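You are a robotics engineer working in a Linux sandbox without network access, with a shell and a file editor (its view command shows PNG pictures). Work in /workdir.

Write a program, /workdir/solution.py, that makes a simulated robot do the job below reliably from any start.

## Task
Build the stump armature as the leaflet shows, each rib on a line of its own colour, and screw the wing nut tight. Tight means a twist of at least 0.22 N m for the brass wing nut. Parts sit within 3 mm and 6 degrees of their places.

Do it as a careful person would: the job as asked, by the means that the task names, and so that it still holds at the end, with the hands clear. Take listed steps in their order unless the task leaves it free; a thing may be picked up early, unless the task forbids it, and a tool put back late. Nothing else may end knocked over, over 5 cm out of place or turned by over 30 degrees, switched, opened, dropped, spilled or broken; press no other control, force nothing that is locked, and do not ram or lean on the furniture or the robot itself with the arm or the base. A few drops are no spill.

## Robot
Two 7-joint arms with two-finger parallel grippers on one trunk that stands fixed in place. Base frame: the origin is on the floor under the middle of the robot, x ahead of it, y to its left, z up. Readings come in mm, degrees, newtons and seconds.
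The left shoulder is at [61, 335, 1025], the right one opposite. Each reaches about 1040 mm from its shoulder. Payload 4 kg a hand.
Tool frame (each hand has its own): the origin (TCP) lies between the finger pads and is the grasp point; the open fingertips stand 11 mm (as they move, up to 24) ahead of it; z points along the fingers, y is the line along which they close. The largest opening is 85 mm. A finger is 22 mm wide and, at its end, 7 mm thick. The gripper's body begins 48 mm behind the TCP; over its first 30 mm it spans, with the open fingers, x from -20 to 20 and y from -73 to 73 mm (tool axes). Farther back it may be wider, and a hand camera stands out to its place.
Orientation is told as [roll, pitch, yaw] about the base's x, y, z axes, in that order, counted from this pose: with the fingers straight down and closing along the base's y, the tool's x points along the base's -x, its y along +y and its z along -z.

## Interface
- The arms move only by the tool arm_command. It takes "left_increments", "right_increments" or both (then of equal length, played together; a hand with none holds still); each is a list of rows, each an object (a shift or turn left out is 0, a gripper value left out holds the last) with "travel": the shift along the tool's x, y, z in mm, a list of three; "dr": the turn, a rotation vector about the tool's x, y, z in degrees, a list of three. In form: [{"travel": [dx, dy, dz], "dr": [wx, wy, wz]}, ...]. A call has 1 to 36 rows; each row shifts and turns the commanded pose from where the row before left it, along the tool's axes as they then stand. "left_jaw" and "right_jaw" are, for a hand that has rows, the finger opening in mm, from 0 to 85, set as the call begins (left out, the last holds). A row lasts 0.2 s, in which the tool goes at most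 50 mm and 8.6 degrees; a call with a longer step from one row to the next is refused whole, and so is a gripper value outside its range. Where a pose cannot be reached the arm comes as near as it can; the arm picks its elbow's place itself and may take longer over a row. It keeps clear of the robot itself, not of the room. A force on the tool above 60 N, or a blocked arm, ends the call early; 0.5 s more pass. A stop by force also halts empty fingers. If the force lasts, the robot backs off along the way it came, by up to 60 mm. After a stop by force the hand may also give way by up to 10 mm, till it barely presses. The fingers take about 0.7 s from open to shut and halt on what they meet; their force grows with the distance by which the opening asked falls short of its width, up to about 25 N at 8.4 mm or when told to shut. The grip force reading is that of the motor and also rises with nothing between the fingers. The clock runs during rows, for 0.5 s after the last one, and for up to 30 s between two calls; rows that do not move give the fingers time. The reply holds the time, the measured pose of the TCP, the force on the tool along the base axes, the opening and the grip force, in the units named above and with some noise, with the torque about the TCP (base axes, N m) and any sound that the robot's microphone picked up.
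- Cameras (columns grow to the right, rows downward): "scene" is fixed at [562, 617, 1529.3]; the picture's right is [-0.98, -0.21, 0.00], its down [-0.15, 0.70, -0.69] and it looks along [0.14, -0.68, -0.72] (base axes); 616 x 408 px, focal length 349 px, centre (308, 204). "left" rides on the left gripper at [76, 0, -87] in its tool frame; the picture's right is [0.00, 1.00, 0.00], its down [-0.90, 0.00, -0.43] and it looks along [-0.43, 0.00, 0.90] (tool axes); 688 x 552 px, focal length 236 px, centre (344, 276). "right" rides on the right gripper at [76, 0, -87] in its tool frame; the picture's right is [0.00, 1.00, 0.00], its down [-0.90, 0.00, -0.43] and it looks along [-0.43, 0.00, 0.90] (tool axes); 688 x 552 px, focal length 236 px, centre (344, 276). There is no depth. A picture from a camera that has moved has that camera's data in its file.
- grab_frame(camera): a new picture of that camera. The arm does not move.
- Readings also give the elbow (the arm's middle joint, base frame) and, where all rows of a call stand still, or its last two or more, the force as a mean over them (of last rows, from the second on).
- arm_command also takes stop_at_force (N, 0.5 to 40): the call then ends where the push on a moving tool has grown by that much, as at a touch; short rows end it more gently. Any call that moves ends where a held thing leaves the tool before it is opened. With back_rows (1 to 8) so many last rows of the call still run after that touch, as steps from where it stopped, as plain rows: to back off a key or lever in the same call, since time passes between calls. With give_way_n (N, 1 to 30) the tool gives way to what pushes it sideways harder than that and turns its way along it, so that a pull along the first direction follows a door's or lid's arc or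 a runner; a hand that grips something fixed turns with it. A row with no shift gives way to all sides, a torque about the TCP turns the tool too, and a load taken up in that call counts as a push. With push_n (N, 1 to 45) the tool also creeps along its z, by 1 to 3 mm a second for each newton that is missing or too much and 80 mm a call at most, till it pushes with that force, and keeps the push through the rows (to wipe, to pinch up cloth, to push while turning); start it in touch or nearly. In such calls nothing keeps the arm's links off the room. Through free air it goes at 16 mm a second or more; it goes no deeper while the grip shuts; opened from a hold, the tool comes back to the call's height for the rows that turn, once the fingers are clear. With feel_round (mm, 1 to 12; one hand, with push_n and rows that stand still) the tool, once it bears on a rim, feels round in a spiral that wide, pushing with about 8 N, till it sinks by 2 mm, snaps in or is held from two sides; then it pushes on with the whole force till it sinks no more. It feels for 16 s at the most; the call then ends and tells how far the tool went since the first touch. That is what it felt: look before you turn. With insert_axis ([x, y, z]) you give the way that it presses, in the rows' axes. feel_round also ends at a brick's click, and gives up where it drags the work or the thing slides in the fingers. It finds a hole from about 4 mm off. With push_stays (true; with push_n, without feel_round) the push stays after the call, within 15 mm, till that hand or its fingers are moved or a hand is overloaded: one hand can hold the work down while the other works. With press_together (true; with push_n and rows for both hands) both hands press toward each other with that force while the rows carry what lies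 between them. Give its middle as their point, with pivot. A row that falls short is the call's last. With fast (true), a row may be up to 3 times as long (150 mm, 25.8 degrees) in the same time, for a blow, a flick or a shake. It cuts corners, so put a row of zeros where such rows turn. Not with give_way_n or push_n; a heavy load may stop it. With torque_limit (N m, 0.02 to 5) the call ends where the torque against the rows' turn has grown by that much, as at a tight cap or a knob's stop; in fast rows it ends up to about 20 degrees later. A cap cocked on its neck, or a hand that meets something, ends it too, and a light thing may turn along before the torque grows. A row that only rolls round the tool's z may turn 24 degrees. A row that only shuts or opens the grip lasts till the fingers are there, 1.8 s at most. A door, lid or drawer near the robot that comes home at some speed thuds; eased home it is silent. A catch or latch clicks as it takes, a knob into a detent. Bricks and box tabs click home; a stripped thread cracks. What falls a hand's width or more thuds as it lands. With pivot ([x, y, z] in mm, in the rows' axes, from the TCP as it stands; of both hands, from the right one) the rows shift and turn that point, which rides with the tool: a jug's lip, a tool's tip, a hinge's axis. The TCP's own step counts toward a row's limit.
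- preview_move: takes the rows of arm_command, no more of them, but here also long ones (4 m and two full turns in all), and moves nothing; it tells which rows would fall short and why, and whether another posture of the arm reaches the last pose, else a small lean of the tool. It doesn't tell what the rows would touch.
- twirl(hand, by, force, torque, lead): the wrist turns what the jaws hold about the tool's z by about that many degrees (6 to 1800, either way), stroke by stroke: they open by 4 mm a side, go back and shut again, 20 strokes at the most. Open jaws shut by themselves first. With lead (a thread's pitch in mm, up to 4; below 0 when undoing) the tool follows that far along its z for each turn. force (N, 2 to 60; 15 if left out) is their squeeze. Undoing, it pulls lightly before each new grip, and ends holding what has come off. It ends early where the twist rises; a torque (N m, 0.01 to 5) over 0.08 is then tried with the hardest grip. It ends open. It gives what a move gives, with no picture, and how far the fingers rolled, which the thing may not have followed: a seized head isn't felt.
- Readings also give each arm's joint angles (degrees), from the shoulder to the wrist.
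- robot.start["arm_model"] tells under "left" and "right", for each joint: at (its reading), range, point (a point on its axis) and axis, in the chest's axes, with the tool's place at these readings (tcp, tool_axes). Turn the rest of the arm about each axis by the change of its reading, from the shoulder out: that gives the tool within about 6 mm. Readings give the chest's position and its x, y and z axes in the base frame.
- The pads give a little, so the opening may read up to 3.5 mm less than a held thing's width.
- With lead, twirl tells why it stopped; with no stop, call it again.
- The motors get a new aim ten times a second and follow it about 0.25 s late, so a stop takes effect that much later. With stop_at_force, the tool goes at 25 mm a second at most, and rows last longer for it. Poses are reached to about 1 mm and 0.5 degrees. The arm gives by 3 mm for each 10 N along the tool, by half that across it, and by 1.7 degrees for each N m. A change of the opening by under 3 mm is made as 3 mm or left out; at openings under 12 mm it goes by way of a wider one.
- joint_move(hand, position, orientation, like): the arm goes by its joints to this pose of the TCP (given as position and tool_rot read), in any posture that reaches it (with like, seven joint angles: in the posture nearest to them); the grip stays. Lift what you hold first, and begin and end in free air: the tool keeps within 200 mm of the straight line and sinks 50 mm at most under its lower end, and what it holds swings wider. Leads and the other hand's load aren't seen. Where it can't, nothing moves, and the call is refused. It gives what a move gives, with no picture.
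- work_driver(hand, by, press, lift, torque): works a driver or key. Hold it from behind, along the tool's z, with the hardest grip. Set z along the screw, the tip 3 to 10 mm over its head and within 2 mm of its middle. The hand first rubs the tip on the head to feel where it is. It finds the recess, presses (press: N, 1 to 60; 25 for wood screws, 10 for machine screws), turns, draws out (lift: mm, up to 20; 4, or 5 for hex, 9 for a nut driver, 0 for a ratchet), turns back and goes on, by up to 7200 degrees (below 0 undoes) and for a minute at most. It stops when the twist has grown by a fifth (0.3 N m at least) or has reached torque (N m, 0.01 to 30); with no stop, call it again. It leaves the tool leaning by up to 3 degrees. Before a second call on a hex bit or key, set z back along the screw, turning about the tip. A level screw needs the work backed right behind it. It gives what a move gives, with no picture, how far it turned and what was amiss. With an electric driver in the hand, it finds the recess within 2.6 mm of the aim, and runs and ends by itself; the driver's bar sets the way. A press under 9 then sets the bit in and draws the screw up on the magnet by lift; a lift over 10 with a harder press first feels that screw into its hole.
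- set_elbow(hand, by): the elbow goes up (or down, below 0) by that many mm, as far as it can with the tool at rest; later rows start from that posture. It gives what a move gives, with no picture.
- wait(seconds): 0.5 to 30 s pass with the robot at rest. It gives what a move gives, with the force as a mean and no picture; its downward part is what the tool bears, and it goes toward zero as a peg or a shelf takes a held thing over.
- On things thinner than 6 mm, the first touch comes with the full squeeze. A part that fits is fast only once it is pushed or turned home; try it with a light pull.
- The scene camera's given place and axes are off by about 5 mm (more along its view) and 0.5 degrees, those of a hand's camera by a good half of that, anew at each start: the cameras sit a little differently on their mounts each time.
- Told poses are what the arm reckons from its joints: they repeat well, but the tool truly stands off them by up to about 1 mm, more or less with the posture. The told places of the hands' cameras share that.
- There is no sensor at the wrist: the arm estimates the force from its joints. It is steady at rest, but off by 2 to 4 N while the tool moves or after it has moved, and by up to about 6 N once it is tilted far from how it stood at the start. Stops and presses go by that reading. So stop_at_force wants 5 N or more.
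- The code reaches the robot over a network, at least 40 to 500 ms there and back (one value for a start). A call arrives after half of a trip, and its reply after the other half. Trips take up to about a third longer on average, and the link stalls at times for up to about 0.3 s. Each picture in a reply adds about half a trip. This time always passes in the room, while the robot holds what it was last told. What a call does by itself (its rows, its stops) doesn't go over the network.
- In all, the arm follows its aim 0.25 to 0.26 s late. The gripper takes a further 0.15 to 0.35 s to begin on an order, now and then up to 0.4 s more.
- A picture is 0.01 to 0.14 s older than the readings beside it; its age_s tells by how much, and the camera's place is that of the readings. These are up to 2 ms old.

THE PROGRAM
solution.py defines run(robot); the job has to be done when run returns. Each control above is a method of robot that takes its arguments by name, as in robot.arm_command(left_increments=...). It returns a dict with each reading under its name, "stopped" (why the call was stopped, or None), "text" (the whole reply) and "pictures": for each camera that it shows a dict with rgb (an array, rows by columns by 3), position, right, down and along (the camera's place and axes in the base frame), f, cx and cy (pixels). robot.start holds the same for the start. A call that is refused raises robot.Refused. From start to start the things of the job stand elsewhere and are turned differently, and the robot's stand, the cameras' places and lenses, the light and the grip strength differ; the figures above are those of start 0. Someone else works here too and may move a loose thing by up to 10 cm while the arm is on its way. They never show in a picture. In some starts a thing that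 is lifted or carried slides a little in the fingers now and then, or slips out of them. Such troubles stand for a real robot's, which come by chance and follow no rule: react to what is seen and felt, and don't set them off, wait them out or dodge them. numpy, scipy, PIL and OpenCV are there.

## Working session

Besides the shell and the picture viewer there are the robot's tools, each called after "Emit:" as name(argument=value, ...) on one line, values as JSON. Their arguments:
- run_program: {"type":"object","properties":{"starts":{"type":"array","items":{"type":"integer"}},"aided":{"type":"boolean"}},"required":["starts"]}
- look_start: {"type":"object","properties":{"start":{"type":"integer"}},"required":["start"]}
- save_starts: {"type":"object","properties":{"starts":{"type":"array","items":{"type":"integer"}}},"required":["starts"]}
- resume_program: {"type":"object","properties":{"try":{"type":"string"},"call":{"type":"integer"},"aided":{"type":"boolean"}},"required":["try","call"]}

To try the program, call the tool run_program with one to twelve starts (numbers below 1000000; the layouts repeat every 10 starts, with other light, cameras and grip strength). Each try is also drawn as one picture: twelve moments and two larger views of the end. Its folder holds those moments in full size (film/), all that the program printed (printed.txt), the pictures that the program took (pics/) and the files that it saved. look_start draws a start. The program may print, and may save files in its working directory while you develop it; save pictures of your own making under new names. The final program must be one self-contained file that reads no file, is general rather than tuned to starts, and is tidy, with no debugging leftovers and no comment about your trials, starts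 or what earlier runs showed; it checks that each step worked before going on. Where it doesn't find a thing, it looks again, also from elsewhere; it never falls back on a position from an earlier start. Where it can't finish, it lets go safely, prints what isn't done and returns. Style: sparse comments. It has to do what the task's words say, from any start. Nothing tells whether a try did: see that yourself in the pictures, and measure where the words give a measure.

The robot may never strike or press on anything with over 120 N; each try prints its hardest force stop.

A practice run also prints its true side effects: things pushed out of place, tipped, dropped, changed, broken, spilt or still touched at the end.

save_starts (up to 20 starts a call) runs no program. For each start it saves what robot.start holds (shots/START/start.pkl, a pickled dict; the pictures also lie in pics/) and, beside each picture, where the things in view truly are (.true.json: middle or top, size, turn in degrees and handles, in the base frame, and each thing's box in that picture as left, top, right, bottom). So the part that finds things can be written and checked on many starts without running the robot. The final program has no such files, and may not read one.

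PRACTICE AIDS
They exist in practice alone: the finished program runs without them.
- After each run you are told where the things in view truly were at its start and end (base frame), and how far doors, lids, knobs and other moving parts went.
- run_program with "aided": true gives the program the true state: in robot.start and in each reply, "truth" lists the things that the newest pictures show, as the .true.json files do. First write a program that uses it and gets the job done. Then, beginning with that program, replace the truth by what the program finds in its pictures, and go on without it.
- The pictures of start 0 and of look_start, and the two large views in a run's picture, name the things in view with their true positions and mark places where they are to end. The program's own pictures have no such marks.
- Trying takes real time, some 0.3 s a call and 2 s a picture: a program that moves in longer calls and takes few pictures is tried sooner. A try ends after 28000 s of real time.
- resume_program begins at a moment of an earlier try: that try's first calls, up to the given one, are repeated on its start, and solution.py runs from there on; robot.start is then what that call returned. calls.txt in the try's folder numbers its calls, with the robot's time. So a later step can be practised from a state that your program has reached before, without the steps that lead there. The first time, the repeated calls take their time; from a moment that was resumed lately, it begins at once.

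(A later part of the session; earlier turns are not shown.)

```bash
cd /workdir; for d in runs/01[7-9]* runs/02*; do [ -f $d/log.txt ] && awk -v r=$(basename $d) '/ fetch .*rib/{f=1;n++} / deck /{if(f&&($3>2.5||$3<-1.5))s=s" "$3; f=0} END{if(n)printf "%s n=%d%s; ", r,n,s}' $d/log.txt; done; echo; grep -h '^[0-9]* placed .* rib' runs/022*/log.txt runs/019*/log.txt | awk '{print $NF}' | sort -n | awk '{a[NR]=$1}END{print a[1],a[5],a[10],a[int(NR/4)],a[int(NR/2)],NR}'
```

```text
017_start20 n=1; 017_start21 n=1; 017_start22 n=1; 017_start23 n=1; 017_start24 n=1; 017_start25 n=1; 017_start26 n=1; 017_start27 n=1; 018_start20 n=2; 018_start27 n=2; 019_start30 n=6; 019_start33 n=6; 020_start41 n=7 5.46 4.91; 020_start44 n=6 6.11 4.13; 020_start45 n=8 -3.09; 020_start46 n=5; 021_start41 n=1; 022_start50 n=6; 022_start51 n=6; 022_start52 n=6; 022_start53 n=6; 022_start54 n=1; 022_start55 n=6; 022_start56 n=6 6.5; 022_start57 n=6 5.26 8.42; 022_start58 n=6; 022_start59 n=6 4.95 8.01 4.79; 023_start60 n=7 4.03 4.29; 023_start62 n=1; 023_start64 n=2; 023_start65 n=8; 023_start67 n=8 2.94; 023_start68 n=1; 023_start69 n=2; 024_start62 n=1; 025_start70 n=11 21.57 34.66 8.7; 025_start71 n=11; 025_start72 n=10 20.91 21.0 22.06 20.29 23.1; 025_start73 n=6; 025_start74 n=8; 025_start76 n=8 6.88; 025_start78 n=8 6.35; 025_start79 n=12 3.68 6.07 29.58 10.72; 
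0.59 0.62 0.66 0.75 0.82 134
```

```bash
cd /workdir; ls; wc -l src/*; cat ed.py mk.sh; cat src/a_head.py src/b_arm.py
```

```text
__pycache__
dv.py
e1.py
e2.py
e3.py
e4.py
ed.py
exp1.py
exp2.py
exp3.py
explore_old.py
fake.py
geo.py
kin.py
ld.py
lg.sh
lib0.py
lib1.py
mk.sh
mont.py
mounts.pkl
names.py
p1.py
p2.py
p3.py
p4.py
p5.py
p6.py
p7.py
p8.py
p9.py
pics
rs.py
rs2.py
runs
shots
solution.py
src
src_020
src_023
start0
t1.py
t10.py
t11.py
t12.py
t13.py
t14.py
t15.py
t16.py
t17.py
t18.py
t19.py
t2.py
t20.py
t21.py
t22.py
t23.py
t24.py
t25.py
t26.py
t27.py
t28.py
t29.py
t3.py
t30.py
t31.py
t32.py
t33.py
t34.py
t35.py
t36.py
t37.py
t38.py
t39.py
t4.py
t40.py
t5.py
t6.py
t7.py
t8.py
t9.py
tr.sh
v
x41.py
x41a.py
   84 src/a_head.py
  233 src/b_arm.py
   93 src/c_view.py
  225 src/d_shape.py
  249 src/e_find.py
  739 src/j_job.py
   41 src/z_dev.py
 1664 total
def sub(f,a,b,n=1):
    f='/workdir/src/'+f;s=open(f).read(); assert a in s,(f,a); open(f,'w').write(s.replace(a,b) if n==0 else s.replace(a,b,n))
def cut(f,a,b,new):
    f='/workdir/src/'+f;s=open(f).read();i=s.index(a);j=s.index(b,i) if b else len(s);open(f,'w').write(s[:i]+new+s[j:])
#!/bin/sh
cd /workdir
if [ "$1" = final ]; then cat src/[a-y]_*.py | grep -v '#DEV' | sed 's/^#FIN//' > solution.py; else cat src/[a-z]_*.py > solution.py; fi
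python3 -m py_compile solution.py && wc -l solution.py
from contextlib import suppress
from copy import copy
from functools import cached_property
from itertools import product

import cv2
import numpy as np
from scipy import ndimage
from scipy.spatial import cKDTree
from scipy.spatial.transform import Rotation as Rot

TABLE = 740.0
RACK = 746.0
DECK = 764.0
TIP = 929.0
UP = np.array([0.0, 0.0, 1.0])
FLIP = np.diag([-1.0, 1.0, -1.0])


class Failed(Exception):
    """The job cannot be finished."""


class Again(Failed):
    """A step went wrong and has to be tried anew."""


def rot(axis, deg):
    c, s = np.cos(np.radians(deg)), np.sin(np.radians(deg))
    return np.array({'x': [[1, 0, 0], [0, c, -s], [0, s, c]],
                     'y': [[c, 0, s], [0, 1, 0], [-s, 0, c]],
                     'z': [[c, -s, 0], [s, c, 0], [0, 0, 1]]}[axis], float)


def spin(v):
    return Rot.from_rotvec(v, degrees=True).as_matrix()


def unspin(R):
    return Rot.from_matrix(R).as_rotvec(degrees=True)


def wrap(a, period=360.0):
    return (a + period / 2) % period - period / 2


def norm(v):
    return float(np.linalg.norm(v))


def unit(v):
    return np.asarray(v, float) / max(norm(v), 1e-9)


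def way(az):
    return np.array([np.cos(np.radians(az)), np.sin(np.radians(az)), 0.0])


def azimuth(v):
    return float(np.degrees(np.arctan2(v[1], v[0])))


def at(p, z):
    return np.array([p[0], p[1], z], float)


def grid(xs, ys, zs):
    return np.stack(np.meshgrid(xs, ys, zs), -1).reshape(-1, 3).astype(float)


def pointing(axis):
    """Axes with z along this one and x level."""
    x = unit(np.cross(UP, axis) + [1e-6, 0, 0])
    return np.array([x, np.cross(axis, x), axis]).T


def tool(az, tilt):
    """Tool axes with the camera towards az and the fingers tilted from straight down that way."""
    return rot('z', az) @ rot('y', -tilt) @ np.diag([1.0, -1.0, -1.0])


def tip_reach(opening):
    return float(np.interp(opening, [12, 25, 40, 60, 85], [23.5, 23.2, 21.7, 18.0, 10.5]))

# ---------------------------------------------------------------- arms

class Arm:
    LIMITS = np.array([175, 126, 175, 145, 175, 117, 175.0])
    UPPER, FORE, HAND = 420.8, 314.3, 309.5

    def __init__(self, robot, side):
        self.robot, self.side = robot, side
        self.sign = 1 if side == 'left' else -1
        self.shoulder = np.array([60.0, 331.0 * self.sign, 1025.0])
        self.mount, self.wood = np.zeros(6), None
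        self.held = self.taken = self.lost = None
        self.misses = []
        self.read(robot.start)
        self.aim, self.aim_R = self.p, self.R
        C, M = camera_pose((robot.start['pictures'].get(side) or robot.grab_frame(camera=side)['pictures'][side]))
        self.camera = self.R.T @ (C - self.p), self.R.T @ M

    def read(self, reply):
        s = self.side
        self.reply = reply
        self.p = np.array(reply[s + '_position'], float)
        self.R = Rot.from_euler('xyz', reply[s + '_tool_rot'], degrees=True).as_matrix() @ FLIP
        self.force = np.array(reply[s + '_wrist_force'], float)
        self.twist = reply[s + '_torque'][2]
        self.width = reply[s + '_gripper_width']
        self.joints = np.array(reply[s + '_joint angles'], float)
        self.stopped = reply['stopped']

    def check_hold(self):
        if self.held and (self.width < 1 or 'left the tool' in (self.stopped or '')):
            self.lose(self.held.on(self), 'slipped out')

    def lose(self, thing, how):
        self.held, self.lost = None, thing
        raise Again(f'the {thing.kind.name} {how}')

    def facing(self, p):
        return azimuth(np.asarray(p) - self.shoulder)

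    def bearing(self, az, p):
        """An azimuth at p, unwrapped to the range through which the wrist can turn."""
        middle = self.facing(p) + 10 * self.sign
        return middle + wrap(az - middle)

    def heading(self, p, R):
        return self.bearing(azimuth(R[:, 0] + np.cross(UP, R[:, 1])), p)

    def eased(self, p, R):
        """The pose, leaning towards the shoulder by as much as the reach asks."""
        leans = (spin(a * way(self.facing(p) - 90)) @ R for a in range(0, 45, 3))
        return p, next((Q for Q in leans if norm(p - self.HAND * Q[:, 2] - self.shoulder) < 712), R)

    def raised(self, p, R):
        return self.eased(p + 150 * UP, R)

    def holding(self, thing):
        """The pose of the hand that puts what it holds there."""
        R = thing.R @ self.held.R.T
        return thing.p - R @ self.held.p, R

    def postures(self, p, R):
        """Elbow-up joint angles for a pose, each with a cost that grows near the limits of the arm."""
        wrist = p - self.HAND * R[:, 2]
        a, b, d = self.UPPER, self.FORE, norm(wrist - self.shoulder)
        if not 250 < d < 728:
            return []
        n = (wrist - self.shoulder) / d
        up = unit(UP - n * n[2])
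        along = (a * a - b * b + d * d) / (2 * d)
        found = []
        for swivel in range(-60, 61, 15):
            out = up * np.cos(np.radians(swivel)) + np.cross(n, up) * np.sin(np.radians(swivel))
            u = (n * along + np.sqrt(a * a - along ** 2) * out) / a
            q1, q2 = azimuth(u), np.degrees(np.arccos(u[2]))
            A = rot('z', q1) @ rot('y', q2)
            g = A.T @ (n * d - u * a) / b
            q3, q4 = azimuth(g), np.degrees(np.arccos(g[2]))
            M = (A @ rot('z', q3) @ rot('y', q4)).T @ R @ np.diag([-1.0, -1.0, 1.0])
            q5, q6, q7 = azimuth(M[:, 2]), np.degrees(np.arccos(M[2, 2])), azimuth([-M[2, 0], M[2, 1]])
            for w in ((q5, q6, q7), (wrap(q5 + 180), -q6, wrap(q7 + 180))):
                q = np.array([-q1, q2, q3, q4, *w]) * [self.sign, 1, self.sign, 1, self.sign, 1, self.sign]
                cramp = np.sum(np.maximum(0, 20 - self.LIMITS + abs(q)) ** 2) / 60 + max(0, d - 700) ** 2 / 150
                if self.side == 'right':
                    cramp += min(30, max(0, 25 - q[5])) ** 2 / 60
                found.append((abs(swivel) / 30 + abs(q[4]) / 90 + cramp, q))
        return found

    def strain(self, p, R):
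        return min((cost for cost, _ in self.postures(p, R)), default=1e3)

    def jump(self, p, R, halvings=2):
        """Go by the joints to the best posture for a pose; where that is refused, by way of the pose halfway."""
        rpy = Rot.from_matrix(R @ FLIP).as_euler('xyz', degrees=True).tolist()
        postures = sorted(self.postures(p, R), key=lambda c: c[0] + abs(c[1] - self.joints).sum() / 500)
        for _, like in postures[:4]:
            if norm(self.p - p) < 4 and abs(like - self.joints).max() < 35:
                return
            try:
                self.read(self.robot.joint_move(hand=self.side, position=p.tolist(), orientation=rpy,
                                                like=like.tolist()))
            except self.robot.Refused as why:  #DEV
#FIN            except self.robot.Refused:
                log('REFUSED', p, self.joints, like, str(why)[:200])  #DEV
                continue
            self.aim, self.aim_R = (self.p, self.R) if self.stopped else (p, R)
            trace(self, 'jump', p, R)  #DEV
            return self.check_hold()
        if not (postures and halvings):
            return self.go((p, R))
        poses = self.between(self.aim, self.aim_R, p, R, 40, 8)
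        halfway, Q = poses[len(poses) // 2]
        self.jump(*self.eased(at(halfway, max(halfway[2], 1000)), Q), halvings - 1)
        self.jump(p, R, halvings - 1)

    def turn_to(self, p, R):
        """How far the wrist has to turn about the upright to get to a pose, the turn of the whole arm aside."""
        return self.heading(p, R) - self.facing(p) - self.heading(self.aim, self.aim_R) + self.facing(self.aim)

    def between(self, p0, R0, p1, R1, step, turn):
        """Poses along a straight line; the wrist turns the way that keeps its last joint in range."""
        az0, az1 = self.heading(p0, R0), self.heading(p1, R1)
        off = az0 - self.facing(p0)
        if p0 is self.aim and abs(off) > 140 and off * self.sign * self.joints[6] > 0:
            az0 -= 360 * np.sign(off)
        d_az = wrap(az1 - az0) if abs(wrap(az1 - az0)) < 25 else az1 - az0
        rest0 = rot('z', -az0) @ R0
        lean = unspin(rot('z', -az1) @ R1 @ rest0.T)
        n = int(max(1, np.ceil(norm(p1 - p0) / step), np.ceil((abs(d_az) + norm(lean)) / turn)))
        return [(p0 + (p1 - p0) * k, rot('z', az0 + d_az * k) @ spin(lean * k) @ rest0)
                for k in np.arange(1, n + 1) / n]

    def play(self, poses, jaw=None, **options):
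        for i in range(0, len(poses), 36):
            rows = []
            for p, R in poses[i:i + 36]:
                rows.append({'travel': (self.aim_R.T @ (p - self.aim)).tolist(),
                             'dr': unspin(self.aim_R.T @ R).tolist()})
                self.aim, self.aim_R = p, R
            call = {self.side + '_increments': rows, **options}
            if jaw is not None and i == 0:
                call[self.side + '_jaw'] = float(jaw)
            self.read(self.robot.arm_command(**call))
            if self.stopped or options.keys() & {'push_n', 'give_way_n'}:
                self.aim, self.aim_R = self.p, self.R
                break
        trace(self, 'play', *poses[-1], options)  #DEV
        self.check_hold()
        if self.stopped and not options:
            raise Again('the arm met something on its way')
        return not self.stopped

    def go(self, *stops, jaw=None, step=40.0, turn=8.0, **options):
        """Move through stops, each a position or a (position, axes) pair; False if a touch asked for ended it."""
        poses, p0, R0 = [], self.aim, self.aim_R
        for stop in stops:
            p1, R1 = stop if isinstance(stop, tuple) else (stop, R0)
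            p1 = np.array(p1, float)
            poses += self.between(p0, R0, p1, R1, step, turn)
            p0, R0 = p1, R1
        done = self.play(poses, jaw, **options)
        if done and not options and norm(self.p - self.aim) < 12:
            trust = 0.5 if norm(self.p - self.aim) < 1.5 else 0.85
            self.aim = self.aim + trust * (self.p - self.aim)
            self.aim_R = spin(trust * unspin(self.R @ self.aim_R.T)) @ self.aim_R
        return done

    def travel(self, p, R, over=990.0, jaw=None):
        """Up to the height over, across, and down; a wide turn is made by the joints, lest the elbow swing out."""
        if abs(self.turn_to(p, R)) > 70:
            self.go(self.eased(at(self.aim, 1050), self.aim_R))
            self.jump(*self.eased(at(p, 1050), R))
        stops = [self.eased(at(self.aim, over), self.aim_R)] * int(self.aim[2] < over - 5)
        stops += [self.eased(at(p, over), R)] * int(p[2] < over - 5)
        return self.go(*stops * (norm(at(p - self.aim, 0)) > 25), (p, R), jaw=jaw)

    def probe(self, p, force, fine=12.0):
        """Go straight towards p, slowly at the end, and stop at a touch; True if there was one."""
        R, near = self.aim_R, p + min(fine, norm(self.aim - p)) * unit(self.aim - p)
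        poses = self.between(self.aim, R, near, R, 40, 8) + self.between(near, R, p, R, 2.5, 8)
        return not self.play(poses, stop_at_force=force)

    def feel(self, axis, push, wide):
        """Feel round for a hole along an axis, and push into it."""
        self.play([(self.aim, self.aim_R)] * 3, push_n=push, feel_round=wide, insert_axis=(self.R.T @ axis).tolist())

    def roll(self, by, step, jaw=None, sink=0.0, rest=0, **options):
        """Turn about the fingers' line, once they have had the time to reach a new opening."""
        shares = [0] * 4 * (jaw is not None) + [*np.linspace(0, 1, int(np.ceil(abs(by) / step)) + 1)[1:]] + [1] * rest
        return self.play([(self.aim - k * sink * UP, self.aim_R @ rot('z', k * by)) for k in shares], jaw, **options)

    def settle(self, p, R, within=0.6):
        for _ in range(3):
            if norm(self.p - p) < within and norm(unspin(self.R @ R.T)) < 0.6:
                break
            self.go((p, R))

    def grip(self, opening):
        if opening:
            self.held = None
        self.play([(self.aim, self.aim_R)], opening)

    def look(self):
        pic = self.robot.grab_frame(camera=self.side)['pictures'][self.side]
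        C, M = camera_pose(pic)
        self.R = spin(unspin(M @ self.camera[1].T))
        self.p = C - self.R @ self.camera[0]
        view = View(pic, self)
        keep(view, self)  #DEV
        return view


def hand_boxes(opening):
    tip, y = tip_reach(opening), opening / 2
    return np.array([(-11, 11, y, y + 7, tip - 9, tip), (-11, 11, y, y + 11, tip - 36, tip - 9),
                     (-20, 20, y - 6, y + 13, -80, tip - 37), (-14, 14, y, y + 33, -80, tip - 43),
                     (-38, 38, 0, 45, -130, -72), (-52, 86, 0, 20, -126, -82), (-46, 46, 0, 46, -330, -126)])


def clearance(p, R, opening, points):
    """The least distance of the hand at a pose from the points."""
    boxes, q = hand_boxes(opening), (points - p) @ R
    q[:, 1] = abs(q[:, 1])
    outside = np.maximum(0, np.maximum(boxes[:, None, ::2] - q, q - boxes[:, None, 1::2]))
    return float(np.sqrt((outside ** 2).sum(2).min(initial=1e4)))


def headroom(p, R, opening):
    """The heights of the fingertips and of the rest of the hand over the table."""
    ends = hand_boxes(opening).reshape(-1, 3, 2) * np.array([R[2, 0], -abs(R[2, 1]), R[2, 2]])[:, None]
    heights = p[2] - TABLE + ends.min(2).sum(1)
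    return heights[:2].min(), heights[2:].min()
```

```bash
cd /workdir; sed -n 1,420p src/j_job.py
```

```text
# ---------------------------------------------------------------- what is where

class Bench:
    """The two arms, and what they have seen: the base, the parts built on it and those that lie loose."""

    LOOKOUTS = {'left': [(620, 220, 10), (780, 240, 35), (620, 40, 25)],
                'right': [(560, -340, 10), (680, -410, 20), (620, -150, 25)]}
    AREAS = {'left': (505, 1000, -20, 470), 'right': (505, 900, -620, -200)}
    TOURS = {'left': [(620, 130), (790, 130), (620, 330), (790, 330), (780, -90), (570, -90)],
             'right': [(600, -300), (780, -300), (570, -90), (780, -90), (600, -500), (780, -500), (660, 70)]}
    KINDS = {'left': (SPACERS, LARGE_DISC, SMALL_DISC, CROWN), 'right': (WING_NUT, STUBS, *RIBS)}

    def __init__(self, robot):
        self.robot = robot
        self.left, self.right = Arm(robot, 'left'), Arm(robot, 'right')
        self.busy, self.base, self.slots, self.loose = self.right, None, [], []
        self.built = [Thing(kind, np.zeros(3), np.eye(3)) for kind in (BASE, POST)]

    def park(self, arm):
        p, R = np.array([500.0, 380 * arm.sign, 1060]), tool(0, 10)
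        if arm.aim[2] < 1040:
            arm.go(arm.eased(at(arm.aim, 1060), arm.aim_R))
        if self.base and norm(at(arm.aim - self.base.p, 0)) < 250:
            arm.go((arm.aim + p) / 2)
        arm.jump(p, R)

    def lookouts(self, arm):
        for x, y, tilt in self.LOOKOUTS[arm.side]:
            arm.travel(np.array([x, y, 1000.0]), tool(0, tilt), jaw=85)
            yield arm.look()

    def round_views(self, arm, p):
        """Views of a place from three sides, from as low as the things round it allow."""
        p = np.clip(p, [500, -620, 0], [850, 420, 1000])
        cloud, az, views = self.obstacles(p), arm.facing(p), []
        z = cloud[np.linalg.norm(at(p, 0) - cloud * [1, 1, 0], axis=1) < 240, 2].max(initial=max(p[2], TABLE + 70)) + 45
        for turn, reach in ((180, 100), (-70 * arm.sign, 85), (70 * arm.sign, 85)):
            eye = at(p, z) + reach * way(az + turn) - 45 * way(az)
            arm.travel(*arm.eased(eye, tool(az, 12)), z if views else 1000, jaw=85)
            views.append(arm.look())
        return views

    def learn_base(self, arm):
        """Find the base and, from several sides of it, how the camera sits on the hand."""
        for view in self.lookouts(arm):
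            if seen := spot_base(view):
                break
        else:
            raise Failed('the base was not found')
        (p, R), views, az = seen, [view], arm.facing(seen[0])
        for turn, tilt, back in ((-40 * arm.sign, 35, 70), (0, 25, 110), (40 * arm.sign, 45, 60)):
            arm.travel(at(p, 990) - back * way(az + turn), tool(az + turn, tilt))
            views.append(arm.look())
        p, R, _ = fit(LINES, views, at(p, DECK), R, [30, 30, 0, 0, 0, 30], (8, 5, 3, 2), arm=arm)
        p, R, met = fit(LINES, views, p, R, [30, 30, 2, 0, 0, 30], (8, 6, 4, 3, 2, 2), arm=arm, pads=True)
        if met < 0.6:
            raise Again('the base was not seen clearly')
        self.base = Thing(BASE, p, R)
        log('base', p, self.base.yaw, met, arm.mount)  #DEV
        self.note(arm, view, self.KINDS[arm.side])

    def sight(self, arm, view, *added):
        """Measure anew where the base stands, behind any part just added; False if the view doesn't show it."""
        view = view.past([arm.held.on(arm).cloud] if arm.held else [])
        body = Group([*self.built, *added], range(len(self.built)))

        def fitted(p, yaw):
            return fit(body, [view], at(p, DECK), rot('z', yaw), [5, 5, 1, 0, 0, 1.5], (6, 4, 3, 2, 2))

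        fits, yaw = [fitted(self.base.p, self.base.yaw)], self.base.yaw
        if fits[0][2] < 0.7:
            fits += [fitted(fits[0][0], yaw + turn) for turn in (-18, -12, -7, -3, 3, 7, 12, 18)]
            if seen := spot_base(view):
                fits.append(fitted(seen[0], yaw + wrap(azimuth(seen[1][:, 0]) - yaw, 120)))
        p, R, met = max(fits, key=lambda f: f[2])
        log('sight', p, p - self.base.p, wrap(azimuth(R[:, 0]) - self.base.yaw), met)  #DEV
        show(view, [(body, p, R)], 'sight %.2f' % met, centre=p + 70 * UP, size=260)  #DEV
        if met > 0.55:
            self.base = Thing(BASE, p, R)
        return met > 0.55

    def overlooks(self, arm, *added):
        """Views of the armature from above."""
        az = arm.facing(self.base.p)
        tilt = 55 if arm is self.left else 25
        for turn, back, z in ((0, 57, 985), (-25 * arm.sign, 130, 1030), (25 * arm.sign, 100, 1030)):
            z += 60 * bool(arm.held)
            arm.travel(at(self.base.p, z) - back * way(az + turn), tool(az + turn, tilt), z,
                       jaw=None if arm.held else 70)
            view = arm.look()
            if self.sight(arm, view, *added):
                yield view

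    def overlook(self, arm):
        if not (view := next(self.overlooks(arm), None)):
            raise Failed('the base was lost from sight')
        return view

    def inspect(self, arm, part, slack):
        """Where a part that was just built in is seen to be, and the view that shows it."""
        for view in self.overlooks(arm, part):
            if seen := self.measure(view, part, slack):
                return seen, view
        arm.lose(part.on(self.base), 'is not in its place')

    def measure(self, view, part, slack):
        """Where a part of the armature is seen to be, in the frame of the base; None if it isn't there."""
        due, others = part.on(self.base), [t for t in self.built if t is not part]
        body = Group([t.within(part) for t in [part] + others], shown=[0])
        p, R, met = fit(body, [view], due.p, due.R, slack, (5, 3, 2, 2), due.R)
        log('placed', part.kind.name, due.R.T @ (p - due.p), due.R.T @ unspin(R @ due.R.T), met)  #DEV
        show(view, [(body, p, R)], 'placed %.2f' % met, centre=due.middle, size=120)  #DEV
        return Thing(part.kind, p, R).within(self.base) if met > 0.5 else None

    def square(self, view):
        """Measure how far the parts on the rod are turned against the lines of the base."""
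        base, slack = self.base, [0.5, 0.5, 0, 0, 0, 4]
        lines, parts = (fit(Group(self.built, shown), [view], base.p, base.R, slack, (4, 3, 2, 2))[1]
                        for shown in ([0], range(2, len(self.built))))
        self.base = Thing(BASE, base.p, lines)
        self.built[2:] = [t.on(Thing(None, np.zeros(3), lines.T @ parts)) for t in self.built[2:]]
        log('square', wrap(self.base.yaw - base.yaw), self.skew)  #DEV

    @property
    def skew(self):
        return np.mean([wrap(t.yaw, 60) for t in self.built if t.kind.period == 60])

    def note(self, arm, view, kinds):
        """Add the things of these kinds that stand in a view to the list of loose things."""
        area = self.AREAS[arm.side]
        seen = [thing for kind in kinds if kind not in RIBS for thing in spot(view, kind, area, TABLE)]
        if set(kinds) & set(RIBS):
            ribs = spot_rack(view, area)
            seen += ribs
            self.slots += [rib for rib in ribs if all(norm(rib.p - slot.p) > 10 for slot in self.slots)]
        self.loose = seen + [old for old in self.loose if all(norm(old.middle - new.middle) > 15 for new in seen)]

    def hunt(self, arm, kind, lost):
        """Search for a thing that may lie any way, first where it was lost."""
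        known = [t for t in self.loose + [t.on(self.base) for t in self.built] if t.kind.tint == kind.tint]
        blanks = [t.p + (PAINTED if kind in RIBS else kind.paint) @ t.R.T for t in known]
        blanks += [self.base.p + P @ self.base.R.T for P in STRIPES if kind in RIBS]
        obstacles, enough = self.obstacles(self.base.p, reach=1e4), 0.95 if kind in RIBS else 1.15
        far = 1000 if kind is CROWN else 890

        def best(place, guesses, search):
            views = [view.past(blanks) for view in self.round_views(arm, place)]
            x0, x1, *sides = around(place, 170)
            guesses = guesses + (glimpse(views, kind, (max(x0, 495), min(x1, far), *sides)) if search else [])
            finds = [pin_down(views, guess, obstacles) for guess in guesses]
            for sure, t in finds: log('pinned', kind.name, t.middle, t.lean, sure); show(views[0], [(kind.shape, t.p, t.R)], 'hunt %.2f' % sure)  #DEV
            return max(((sure, t) for sure, t in finds
                        if t.middle[0] < far and all(norm(t.middle - other.middle) > 12 for other in known)),
                       key=lambda f: f[0], default=(0, None))

        finds = []
        places = [at(p, TABLE) for p in ([lost.middle] if lost else []) + self.TOURS[arm.side]]
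        for n, place in enumerate(places):
            first, rough = sure, thing = best(place, [lost] if lost and n == 0 else [], True)
            if sure > 0.65 and (sure < 1.2 or norm(at(thing.middle - place, 0)) > 50):
                sure, thing = best(rough.middle, [rough], False)
                if thing and norm(thing.middle - rough.middle) < 4:
                    sure = max(sure, first)
            finds.append((sure, thing))
            if sure > enough:
                break
        sure, thing = max(finds, key=lambda f: f[0])
        if sure < enough - 0.12:
            raise Failed(f'a {kind.name} is missing')
        thing.stray = True
        return thing

    def find(self, arm, kind):
        """All the things of a kind that are still to be built in."""
        due = kind.count - sum(t.kind is kind for t in self.built)
        lost, arm.lost = arm.lost, None
        views = iter(()) if lost else self.lookouts(arm)
        while len(things := [t for t in self.loose if t.kind is kind]) < due:
            if view := next(views, None):
                self.note(arm, view, [kind])
            else:
                self.loose.append(self.hunt(arm, kind, lost))
        return things

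    def obstacles(self, near, but=None, reach=280):
        things = [t for t in self.loose if t is not but] + [t.on(self.base) for t in self.built[1:]]
        cloud = np.concatenate([t.cloud for t in things] + [self.base.p + BOARD, SHELF]
                               + [slot.p + SLOT @ slot.R.T for slot in self.slots])
        return cloud[np.linalg.norm((cloud - near)[:, :2], axis=1) < reach]

    def cost(self, arm, p, R, opening, obstacles):
        """How awkward a pose of the hand is, for the arm and for the things round it."""
        tips, body = headroom(p, R, opening)
        gap = min(clearance(p, R, opening, np.concatenate([obstacles, WALL, LEAFLET])), body - 2)
        missed = sum(norm(p - q) < 15 and norm(unspin(R @ Q.T)) < 25 for q, Q in arm.misses)
        return arm.strain(p, R) + max(0, 12 - gap) ** 2 / 16 + 100 * (min(gap, tips) < 1) + 60 * missed


# ---------------------------------------------------------------- taking and carrying

class Handler(Bench):
    def standing(self, arm, kind):
        """The things of a kind that stand ready; one that lies is stood up first, or left for last if hemmed in."""
        for _ in range(10):
            things = self.find(arm, kind)
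            fallen = [t for t in things if t.lean > 20 and kind.holds]
            upright = [t for t in things if t not in fallen]
            if not any(self.stand_up(arm, thing) for thing in fallen):
                if upright:
                    return upright
                self.drag(arm, next(t for t in self.loose if t.kind is kind))
        raise Failed(f'a fallen {kind.name} could not be stood up')

    def choose(self, arm, kind, grasps):
        """The easiest of the grasps of any loose thing of a kind, as its cost, the thing and the hand's pose."""
        choices = []
        for thing in self.standing(arm, kind):
            obstacles = self.obstacles(thing.p, thing)
            for p, R in grasps(thing):
                off = abs(wrap(azimuth(R[:, 0]) - arm.facing(p)))
                cost = self.cost(arm, p, R, kind.span + 13, obstacles) + off / 60 + norm(p - self.base.p) / 15
                choices.append((cost - 50 * thing.stray, thing, p, R))
        return min(choices, key=lambda c: c[0])

    def hover(self, arm, p, R, opening):
        """Come down from above to a pose, in a posture that suits it."""
        above = arm.eased(at(p, max(p[2], 915 if arm is self.left else 975)), R)
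        arm.travel(*above, 985, jaw=opening)
        if norm(at(p - self.base.p, 0)) > 190:
            arm.jump(*above)
        elif norm(arm.p - above[0]) > 6 or norm(unspin(arm.R @ above[1].T)) > 5:
            arm.go(above := arm.eased(at(p, 1050), R))
            arm.jump(*above)
        arm.go((p, R))

    def fetch(self, arm, kind, grasps):
        """Look closely at a thing of a kind, and take it."""
        cost, thing, p, R = self.choose(arm, kind, grasps)
        log('fetch', kind.name, thing.p, azimuth(R[:, 0]), cost)  #DEV
        self.hover(arm, p + 38 * UP - 22 * R[:, 2], R, max(50, kind.span + 13))
        self.loose.remove(thing)
        if thing.lean < 1:
            view = arm.look()
            seen = spot(view, kind, around(thing.p, 10), thing.p[2], [thing.yaw] if kind in RIBS else None)
            if not seen and kind in RIBS and not thing.stray:
                self.slots, self.loose = [], [t for t in self.loose if t.stray or t.kind not in RIBS]
                raise Again('the rack is not where it was')
            if not seen:
                arm.lose(thing, 'is not where it was')
            thing, stray = seen[0], thing.stray
            show(view, [(kind.shape, thing.p, thing.R)], 'pre')  #DEV
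            if stray and kind is STUBS and bore_shows(view, thing):
                self.loose.append(thing.turned(thing.R @ FLIP))
                raise Again('a stub stands on its head')
        self.take(arm, thing, *min(grasps(thing), key=lambda g: norm(unspin(g[1] @ R.T))), kind.span)

    def take(self, arm, thing, p, R, span):
        up, opening = unit(UP - R[:, 1] * R[2, 1]), span + 13
        above = p + 30 * up
        arm.go(*[(at(above, arm.aim[2]), R)] * (norm(at(above - arm.aim, 0)) > 24), (above, R), jaw=opening)
        if not arm.go(p, stop_at_force=8) and norm(arm.p - p) < 3:
            arm.go(arm.p + up)
        reached = norm(arm.p - p) < 4.5
        if reached:
            arm.grip(0)
        if not reached or abs(arm.width - span) > 4.5:
            arm.grip(opening)
            arm.go(arm.aim + 50 * up)
            arm.misses.append((p, R))
            arm.lose(thing, 'was not gripped')
        offset = arm.R.T @ (thing.p - arm.p) * [1, 0, 1] + R.T @ (thing.p - p) * [0, 1, 0]
        arm.held, arm.taken = Thing(thing.kind, offset, R.T @ thing.R), thing

    def in_hand(self, arm, view):
        """See how the held thing sits in the fingers now."""
        kind, was = arm.held.kind, arm.held.on(arm)
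        pads = Thing(None, arm.p + 12 * arm.R[:, 2], rot('z', azimuth(arm.R[:, 1]) - 90))
        body, fits = Group([was.within(pads)]), []
        for drop in (0, 6, 12, 18):
            p, R, met = fit(body, [view], pads.p - drop * UP, pads.R, [1.5, 1, 20, 2, 10, 2], (6, 4, 3, 2, 2), pads.R)
            now = was.within(pads).on(Thing(None, p, R))
            tint = lookup(view.tints[kind.tint], view.project(now.p + kind.marks @ now.R.T)).mean()
            fits.append((met + 0.5 * tint + 0.05 * (drop == 0), met, now))
        _, met, now = max(fits, key=lambda f: f[0])
        log('held', kind.name, pads.R.T @ (now.p - was.p), pads.R.T @ unspin(now.R @ was.R.T), met, [int(f[0] * 100) for f in fits])  #DEV
        show(view, [(kind.shape, now.p, now.R)], 'held %.2f' % met, centre=arm.p, size=110)  #DEV
        if met > 0.5:
            arm.held = now.within(arm)

    def crossing(self, arm, p, R):
        """The two ends of a level way to over a pose, no higher than the things between ask."""
        obstacles = self.obstacles((arm.aim + p) / 2, reach=450)
        tree, load = cKDTree(obstacles), arm.held.cloud

        def room(q, Q):
            cloud = q + load @ Q.T
            return min(clearance(q, Q, arm.width, obstacles), *headroom(q, Q, arm.width),
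                       tree.query(cloud)[0].min(), cloud[:, 2].min() - TABLE)

        for z in arm.aim[2] + np.arange(55, 300, 25):
            ends = arm.eased(at(arm.aim, z), arm.aim_R), arm.eased(at(p, z), R)
            if all(room(*pose) > 12 for pose in arm.between(*ends[0], *ends[1], 20, 10)):
                break
        return ends

    def circle(self, arm, p, R, radial):
        """Carry round the armature, at the height of the pose, to that pose; radial: the hand turns along."""
        centre, stops = at(self.base.p, p[2]), [arm.aim + 25 * UP, arm.eased(at(arm.aim, p[2]), arm.aim_R)]
        first, last = (arm.bearing(azimuth(q - centre), centre) for q in (arm.aim, p))
        ribs = [t.on(self.base).yaw for t in self.built if t.kind in RIBS]
        for a in np.linspace(first, last, int(abs(last - first) / 8) + 2)[:-1]:
            passing = min([abs(wrap(a - yaw)) for yaw in ribs] + [90])
            radius = max(norm(p - centre), np.interp(passing, [16, 45], [138, 100]) if radial else 140)
            stops.append(arm.eased(centre + radius * way(a), rot('z', (a - last) * radial) @ R))
        arm.go(*stops, arm.eased(p, R), turn=8.4)

    def holds(self, arm, thing, obstacles):
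        """The ways to grip a thing as it lies, each as its cost, the hand's pose and the width between the pads."""
        body = thing.cloud
        for (point, across, span), side, tilt in product(thing.kind.holds, (1, -1), range(-60, 61, 15)):
            y, tip = side * thing.R @ across, tip_reach(span)
            up = unit(UP - y * y[2])
            R = np.array([np.cross(up, y), y, -up]).T @ rot('y', tilt)
            options = []
            for lift in np.arange(0, 14, 1.5) if abs(y[2]) < 0.8 else ():
                p = thing.p + thing.R @ point - (tip - 10) * R[:, 2] + lift * up
                on_pads, off_table = abs(lift * up @ R).max() < 10, headroom(p, R, span + 13)
                if on_pads and off_table[0] > 1.5 and off_table[1] > 4 and clearance(p, R, span + 13, body) > 1:
                    cost = self.cost(arm, p, R, span + 13, obstacles) + arm.strain(*arm.eased(p + 60 * UP, R)) / 2
                    options.append((cost + lift / 1.5 + 10 * abs(y[2]), p, R, span))
            yield from sorted(options, key=lambda o: o[0])[:1]

    def free_place(self, arm, near):
        """A bare part of the table, well within reach."""
        tree = cKDTree(self.obstacles(near, reach=1e4)[:, :2])
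        arm.travel(np.array([520.0, 370 * arm.sign, 1000]), tool(0, 20), jaw=85)
        view = arm.look()
        patch, busy = grid(range(-55, 56, 4), range(-40, 41, 4), [0]), view.steep.max(0)

        def cost(p):
            clutter = np.mean(lookup(np.maximum(busy, 1 - view.free), view.project(p + patch), 1.0) > 0.5)
            return 200 * clutter + max(0, 110 - tree.query(p[:2])[0]) / 4 + norm(p - near) / 60

        return min(grid(range(575, 636, 20), range(*{'left': (200, 401, 20), 'right': (-560, -199, 20)}[arm.side]), [TABLE]), key=cost)

    def settings(self, arm, held, place, span):
        """The ways to set a held thing down at a place, on its foot or else on its side, with their costs."""
        kind, az, obstacles = held.kind, arm.facing(place), self.obstacles(place)
        turns = [(abs(a) / 30 * (kind in RIBS), rot('z', az + a))
                 for a in (range(-90, 91, 15) if kind in RIBS else range(0, 360, 15))]
        turns += [(60 + 15 * (rot('z', a) @ rest)[0, 2], rot('z', az + a) @ rest @ rot('z', roll))
                  for rest in kind.rests for a in (0, 180) for roll in range(0, 360, kind.period or 30)]
        for penalty, R in turns:
            low = (kind.shape.points @ R.T)[:, 2].min()
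            goal, Q = Thing(kind, at(place - R @ kind.shape.middle, TABLE - low), R), R @ held.R.T
            p = goal.p - Q @ held.p
            if Q[2, 2] < 0.1 and abs(Q[2, 1]) < 0.1 and (fall := max(0, 1.5 - headroom(p, Q, span)[0])) < 8:
                cost = self.cost(arm, p + (fall + 0.1) * UP, Q, span + 13, obstacles)
                if cost < 100:
                    yield cost + penalty + 3 * Q[2, 2] + 2 * fall + min(30, arm.strain(*arm.raised(p, Q)) / 2), goal

    def sort_ends(self, arm, stub):
        """A lying stub with its bored end as its foot, going by a close look at one end."""
        obstacles, looks = self.obstacles(stub.middle, stub), []
        for end, z in product((stub, stub.turned(stub.R @ FLIP)), range(60, 160, 20)):
            az = azimuth(end.R[:, 2])
            p, R = stub.middle + z * (way(az) + UP) - 10 * UP, tool(az, 0)
            looks.append((self.cost(arm, p, R, 85, obstacles) + z / 5 - 40 * end.R[2, 2], end, p, R))
        _, end, p, R = min(looks, key=lambda look: look[0])
        self.hover(arm, p, R, 85)
        view = arm.look()
        self.loose.remove(stub)
        seen = nearby(view, end) or arm.lose(stub, 'is not where it was')
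        self.loose.append(seen.turned(seen.R @ FLIP) if bore_shows(view, seen) else seen)
        return self.loose[-1]

    def stand_up(self, arm, fallen):
        """Set a fallen thing on its foot, or so that this can be done next; False if that is too awkward."""
        if fallen.kind is STUBS and fallen.lean < 160:
            fallen = self.sort_ends(arm, fallen)
        kind, obstacles, plans = fallen.kind, self.obstacles(fallen.middle, fallen), []
        twins = [fallen] + [fallen.turned(fallen.R @ FLIP)] * (kind is SPACERS)
        holds = [(t, *hold) for t in twins for hold in self.holds(arm, t, obstacles) if hold[0] < 100]
        place = holds and self.free_place(arm, fallen.middle)
        for thing, cost, p, R, span in sorted(holds, key=lambda hold: hold[1]):
            if all(cost < plan[0] for plan in plans):
                plans += [(cost + more, thing, p, R, span, goal)
                          for more, goal in self.settings(arm, thing.within(Thing(None, p, R)), place, span)]
        if not plans:
            return False
        cost, thing, p, R, span, goal = min(plans, key=lambda plan: plan[0])
        log('stand up', kind.name, thing.middle, thing.lean, 'cost', cost, p, R[:, 2], R[:, 0], 'to', goal.p, goal.yaw, goal.lean)  #DEV
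        self.hover(arm, p + 45 * UP, R, span + 13)
        self.loose.remove(fallen)
        seen = nearby(arm.look(), thing) or arm.lose(thing, 'is not where it was')
        self.take(arm, seen, p + seen.p - thing.p, R, span)
        self.set_down(arm, goal)
        return True

    def drag(self, arm, thing):
        """Draw a thing that cannot be gripped into the open, under the fingertips."""
        obstacles, cloud, centre = self.obstacles(thing.middle, thing), thing.cloud, thing.paint.mean(0)
        tree = cKDTree(obstacles[:, :2])

        def room(shift):
            gaps = [np.minimum(tree.query((cloud + k * shift)[:, :2])[0], 30).mean() for k in (0.3, 0.6, 1)]
            return sum(gaps) - max(0, 530 - (cloud + shift)[:, 0].min()) - (centre + shift)[0] / 30

        shift = max((60 * way(a) for a in range(0, 360, 15)), key=room)
        top = at(centre, cloud[np.argsort(np.linalg.norm((cloud - centre)[:, :2], axis=1))[:20], 2].max())
        poses = [(top - 24 * R[:, 2], R) for R in (tool(a, tilt) for a in range(0, 360, 15) for tilt in (0, 15, 30))]
        p, R = min(poses, key=lambda o: sum(self.cost(arm, o[0] + d, o[1], 12, obstacles) for d in (0, shift)) + 20 * o[1][2, 2])
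        log('drag', thing.kind.name, thing.middle, shift, p, R[:, 2], self.cost(arm, p, R, 12, obstacles))  #DEV
        if self.cost(arm, p, R, 12, obstacles) > 100:
            raise Failed(f'a fallen {thing.kind.name} is out of reach')
        self.hover(arm, p + 70 * UP, R, 12)
        if arm.probe(p - 12 * UP, 5, 25):
            arm.go(arm.aim + shift, step=4, push_n=8)
        arm.go(arm.aim + 60 * UP)
```

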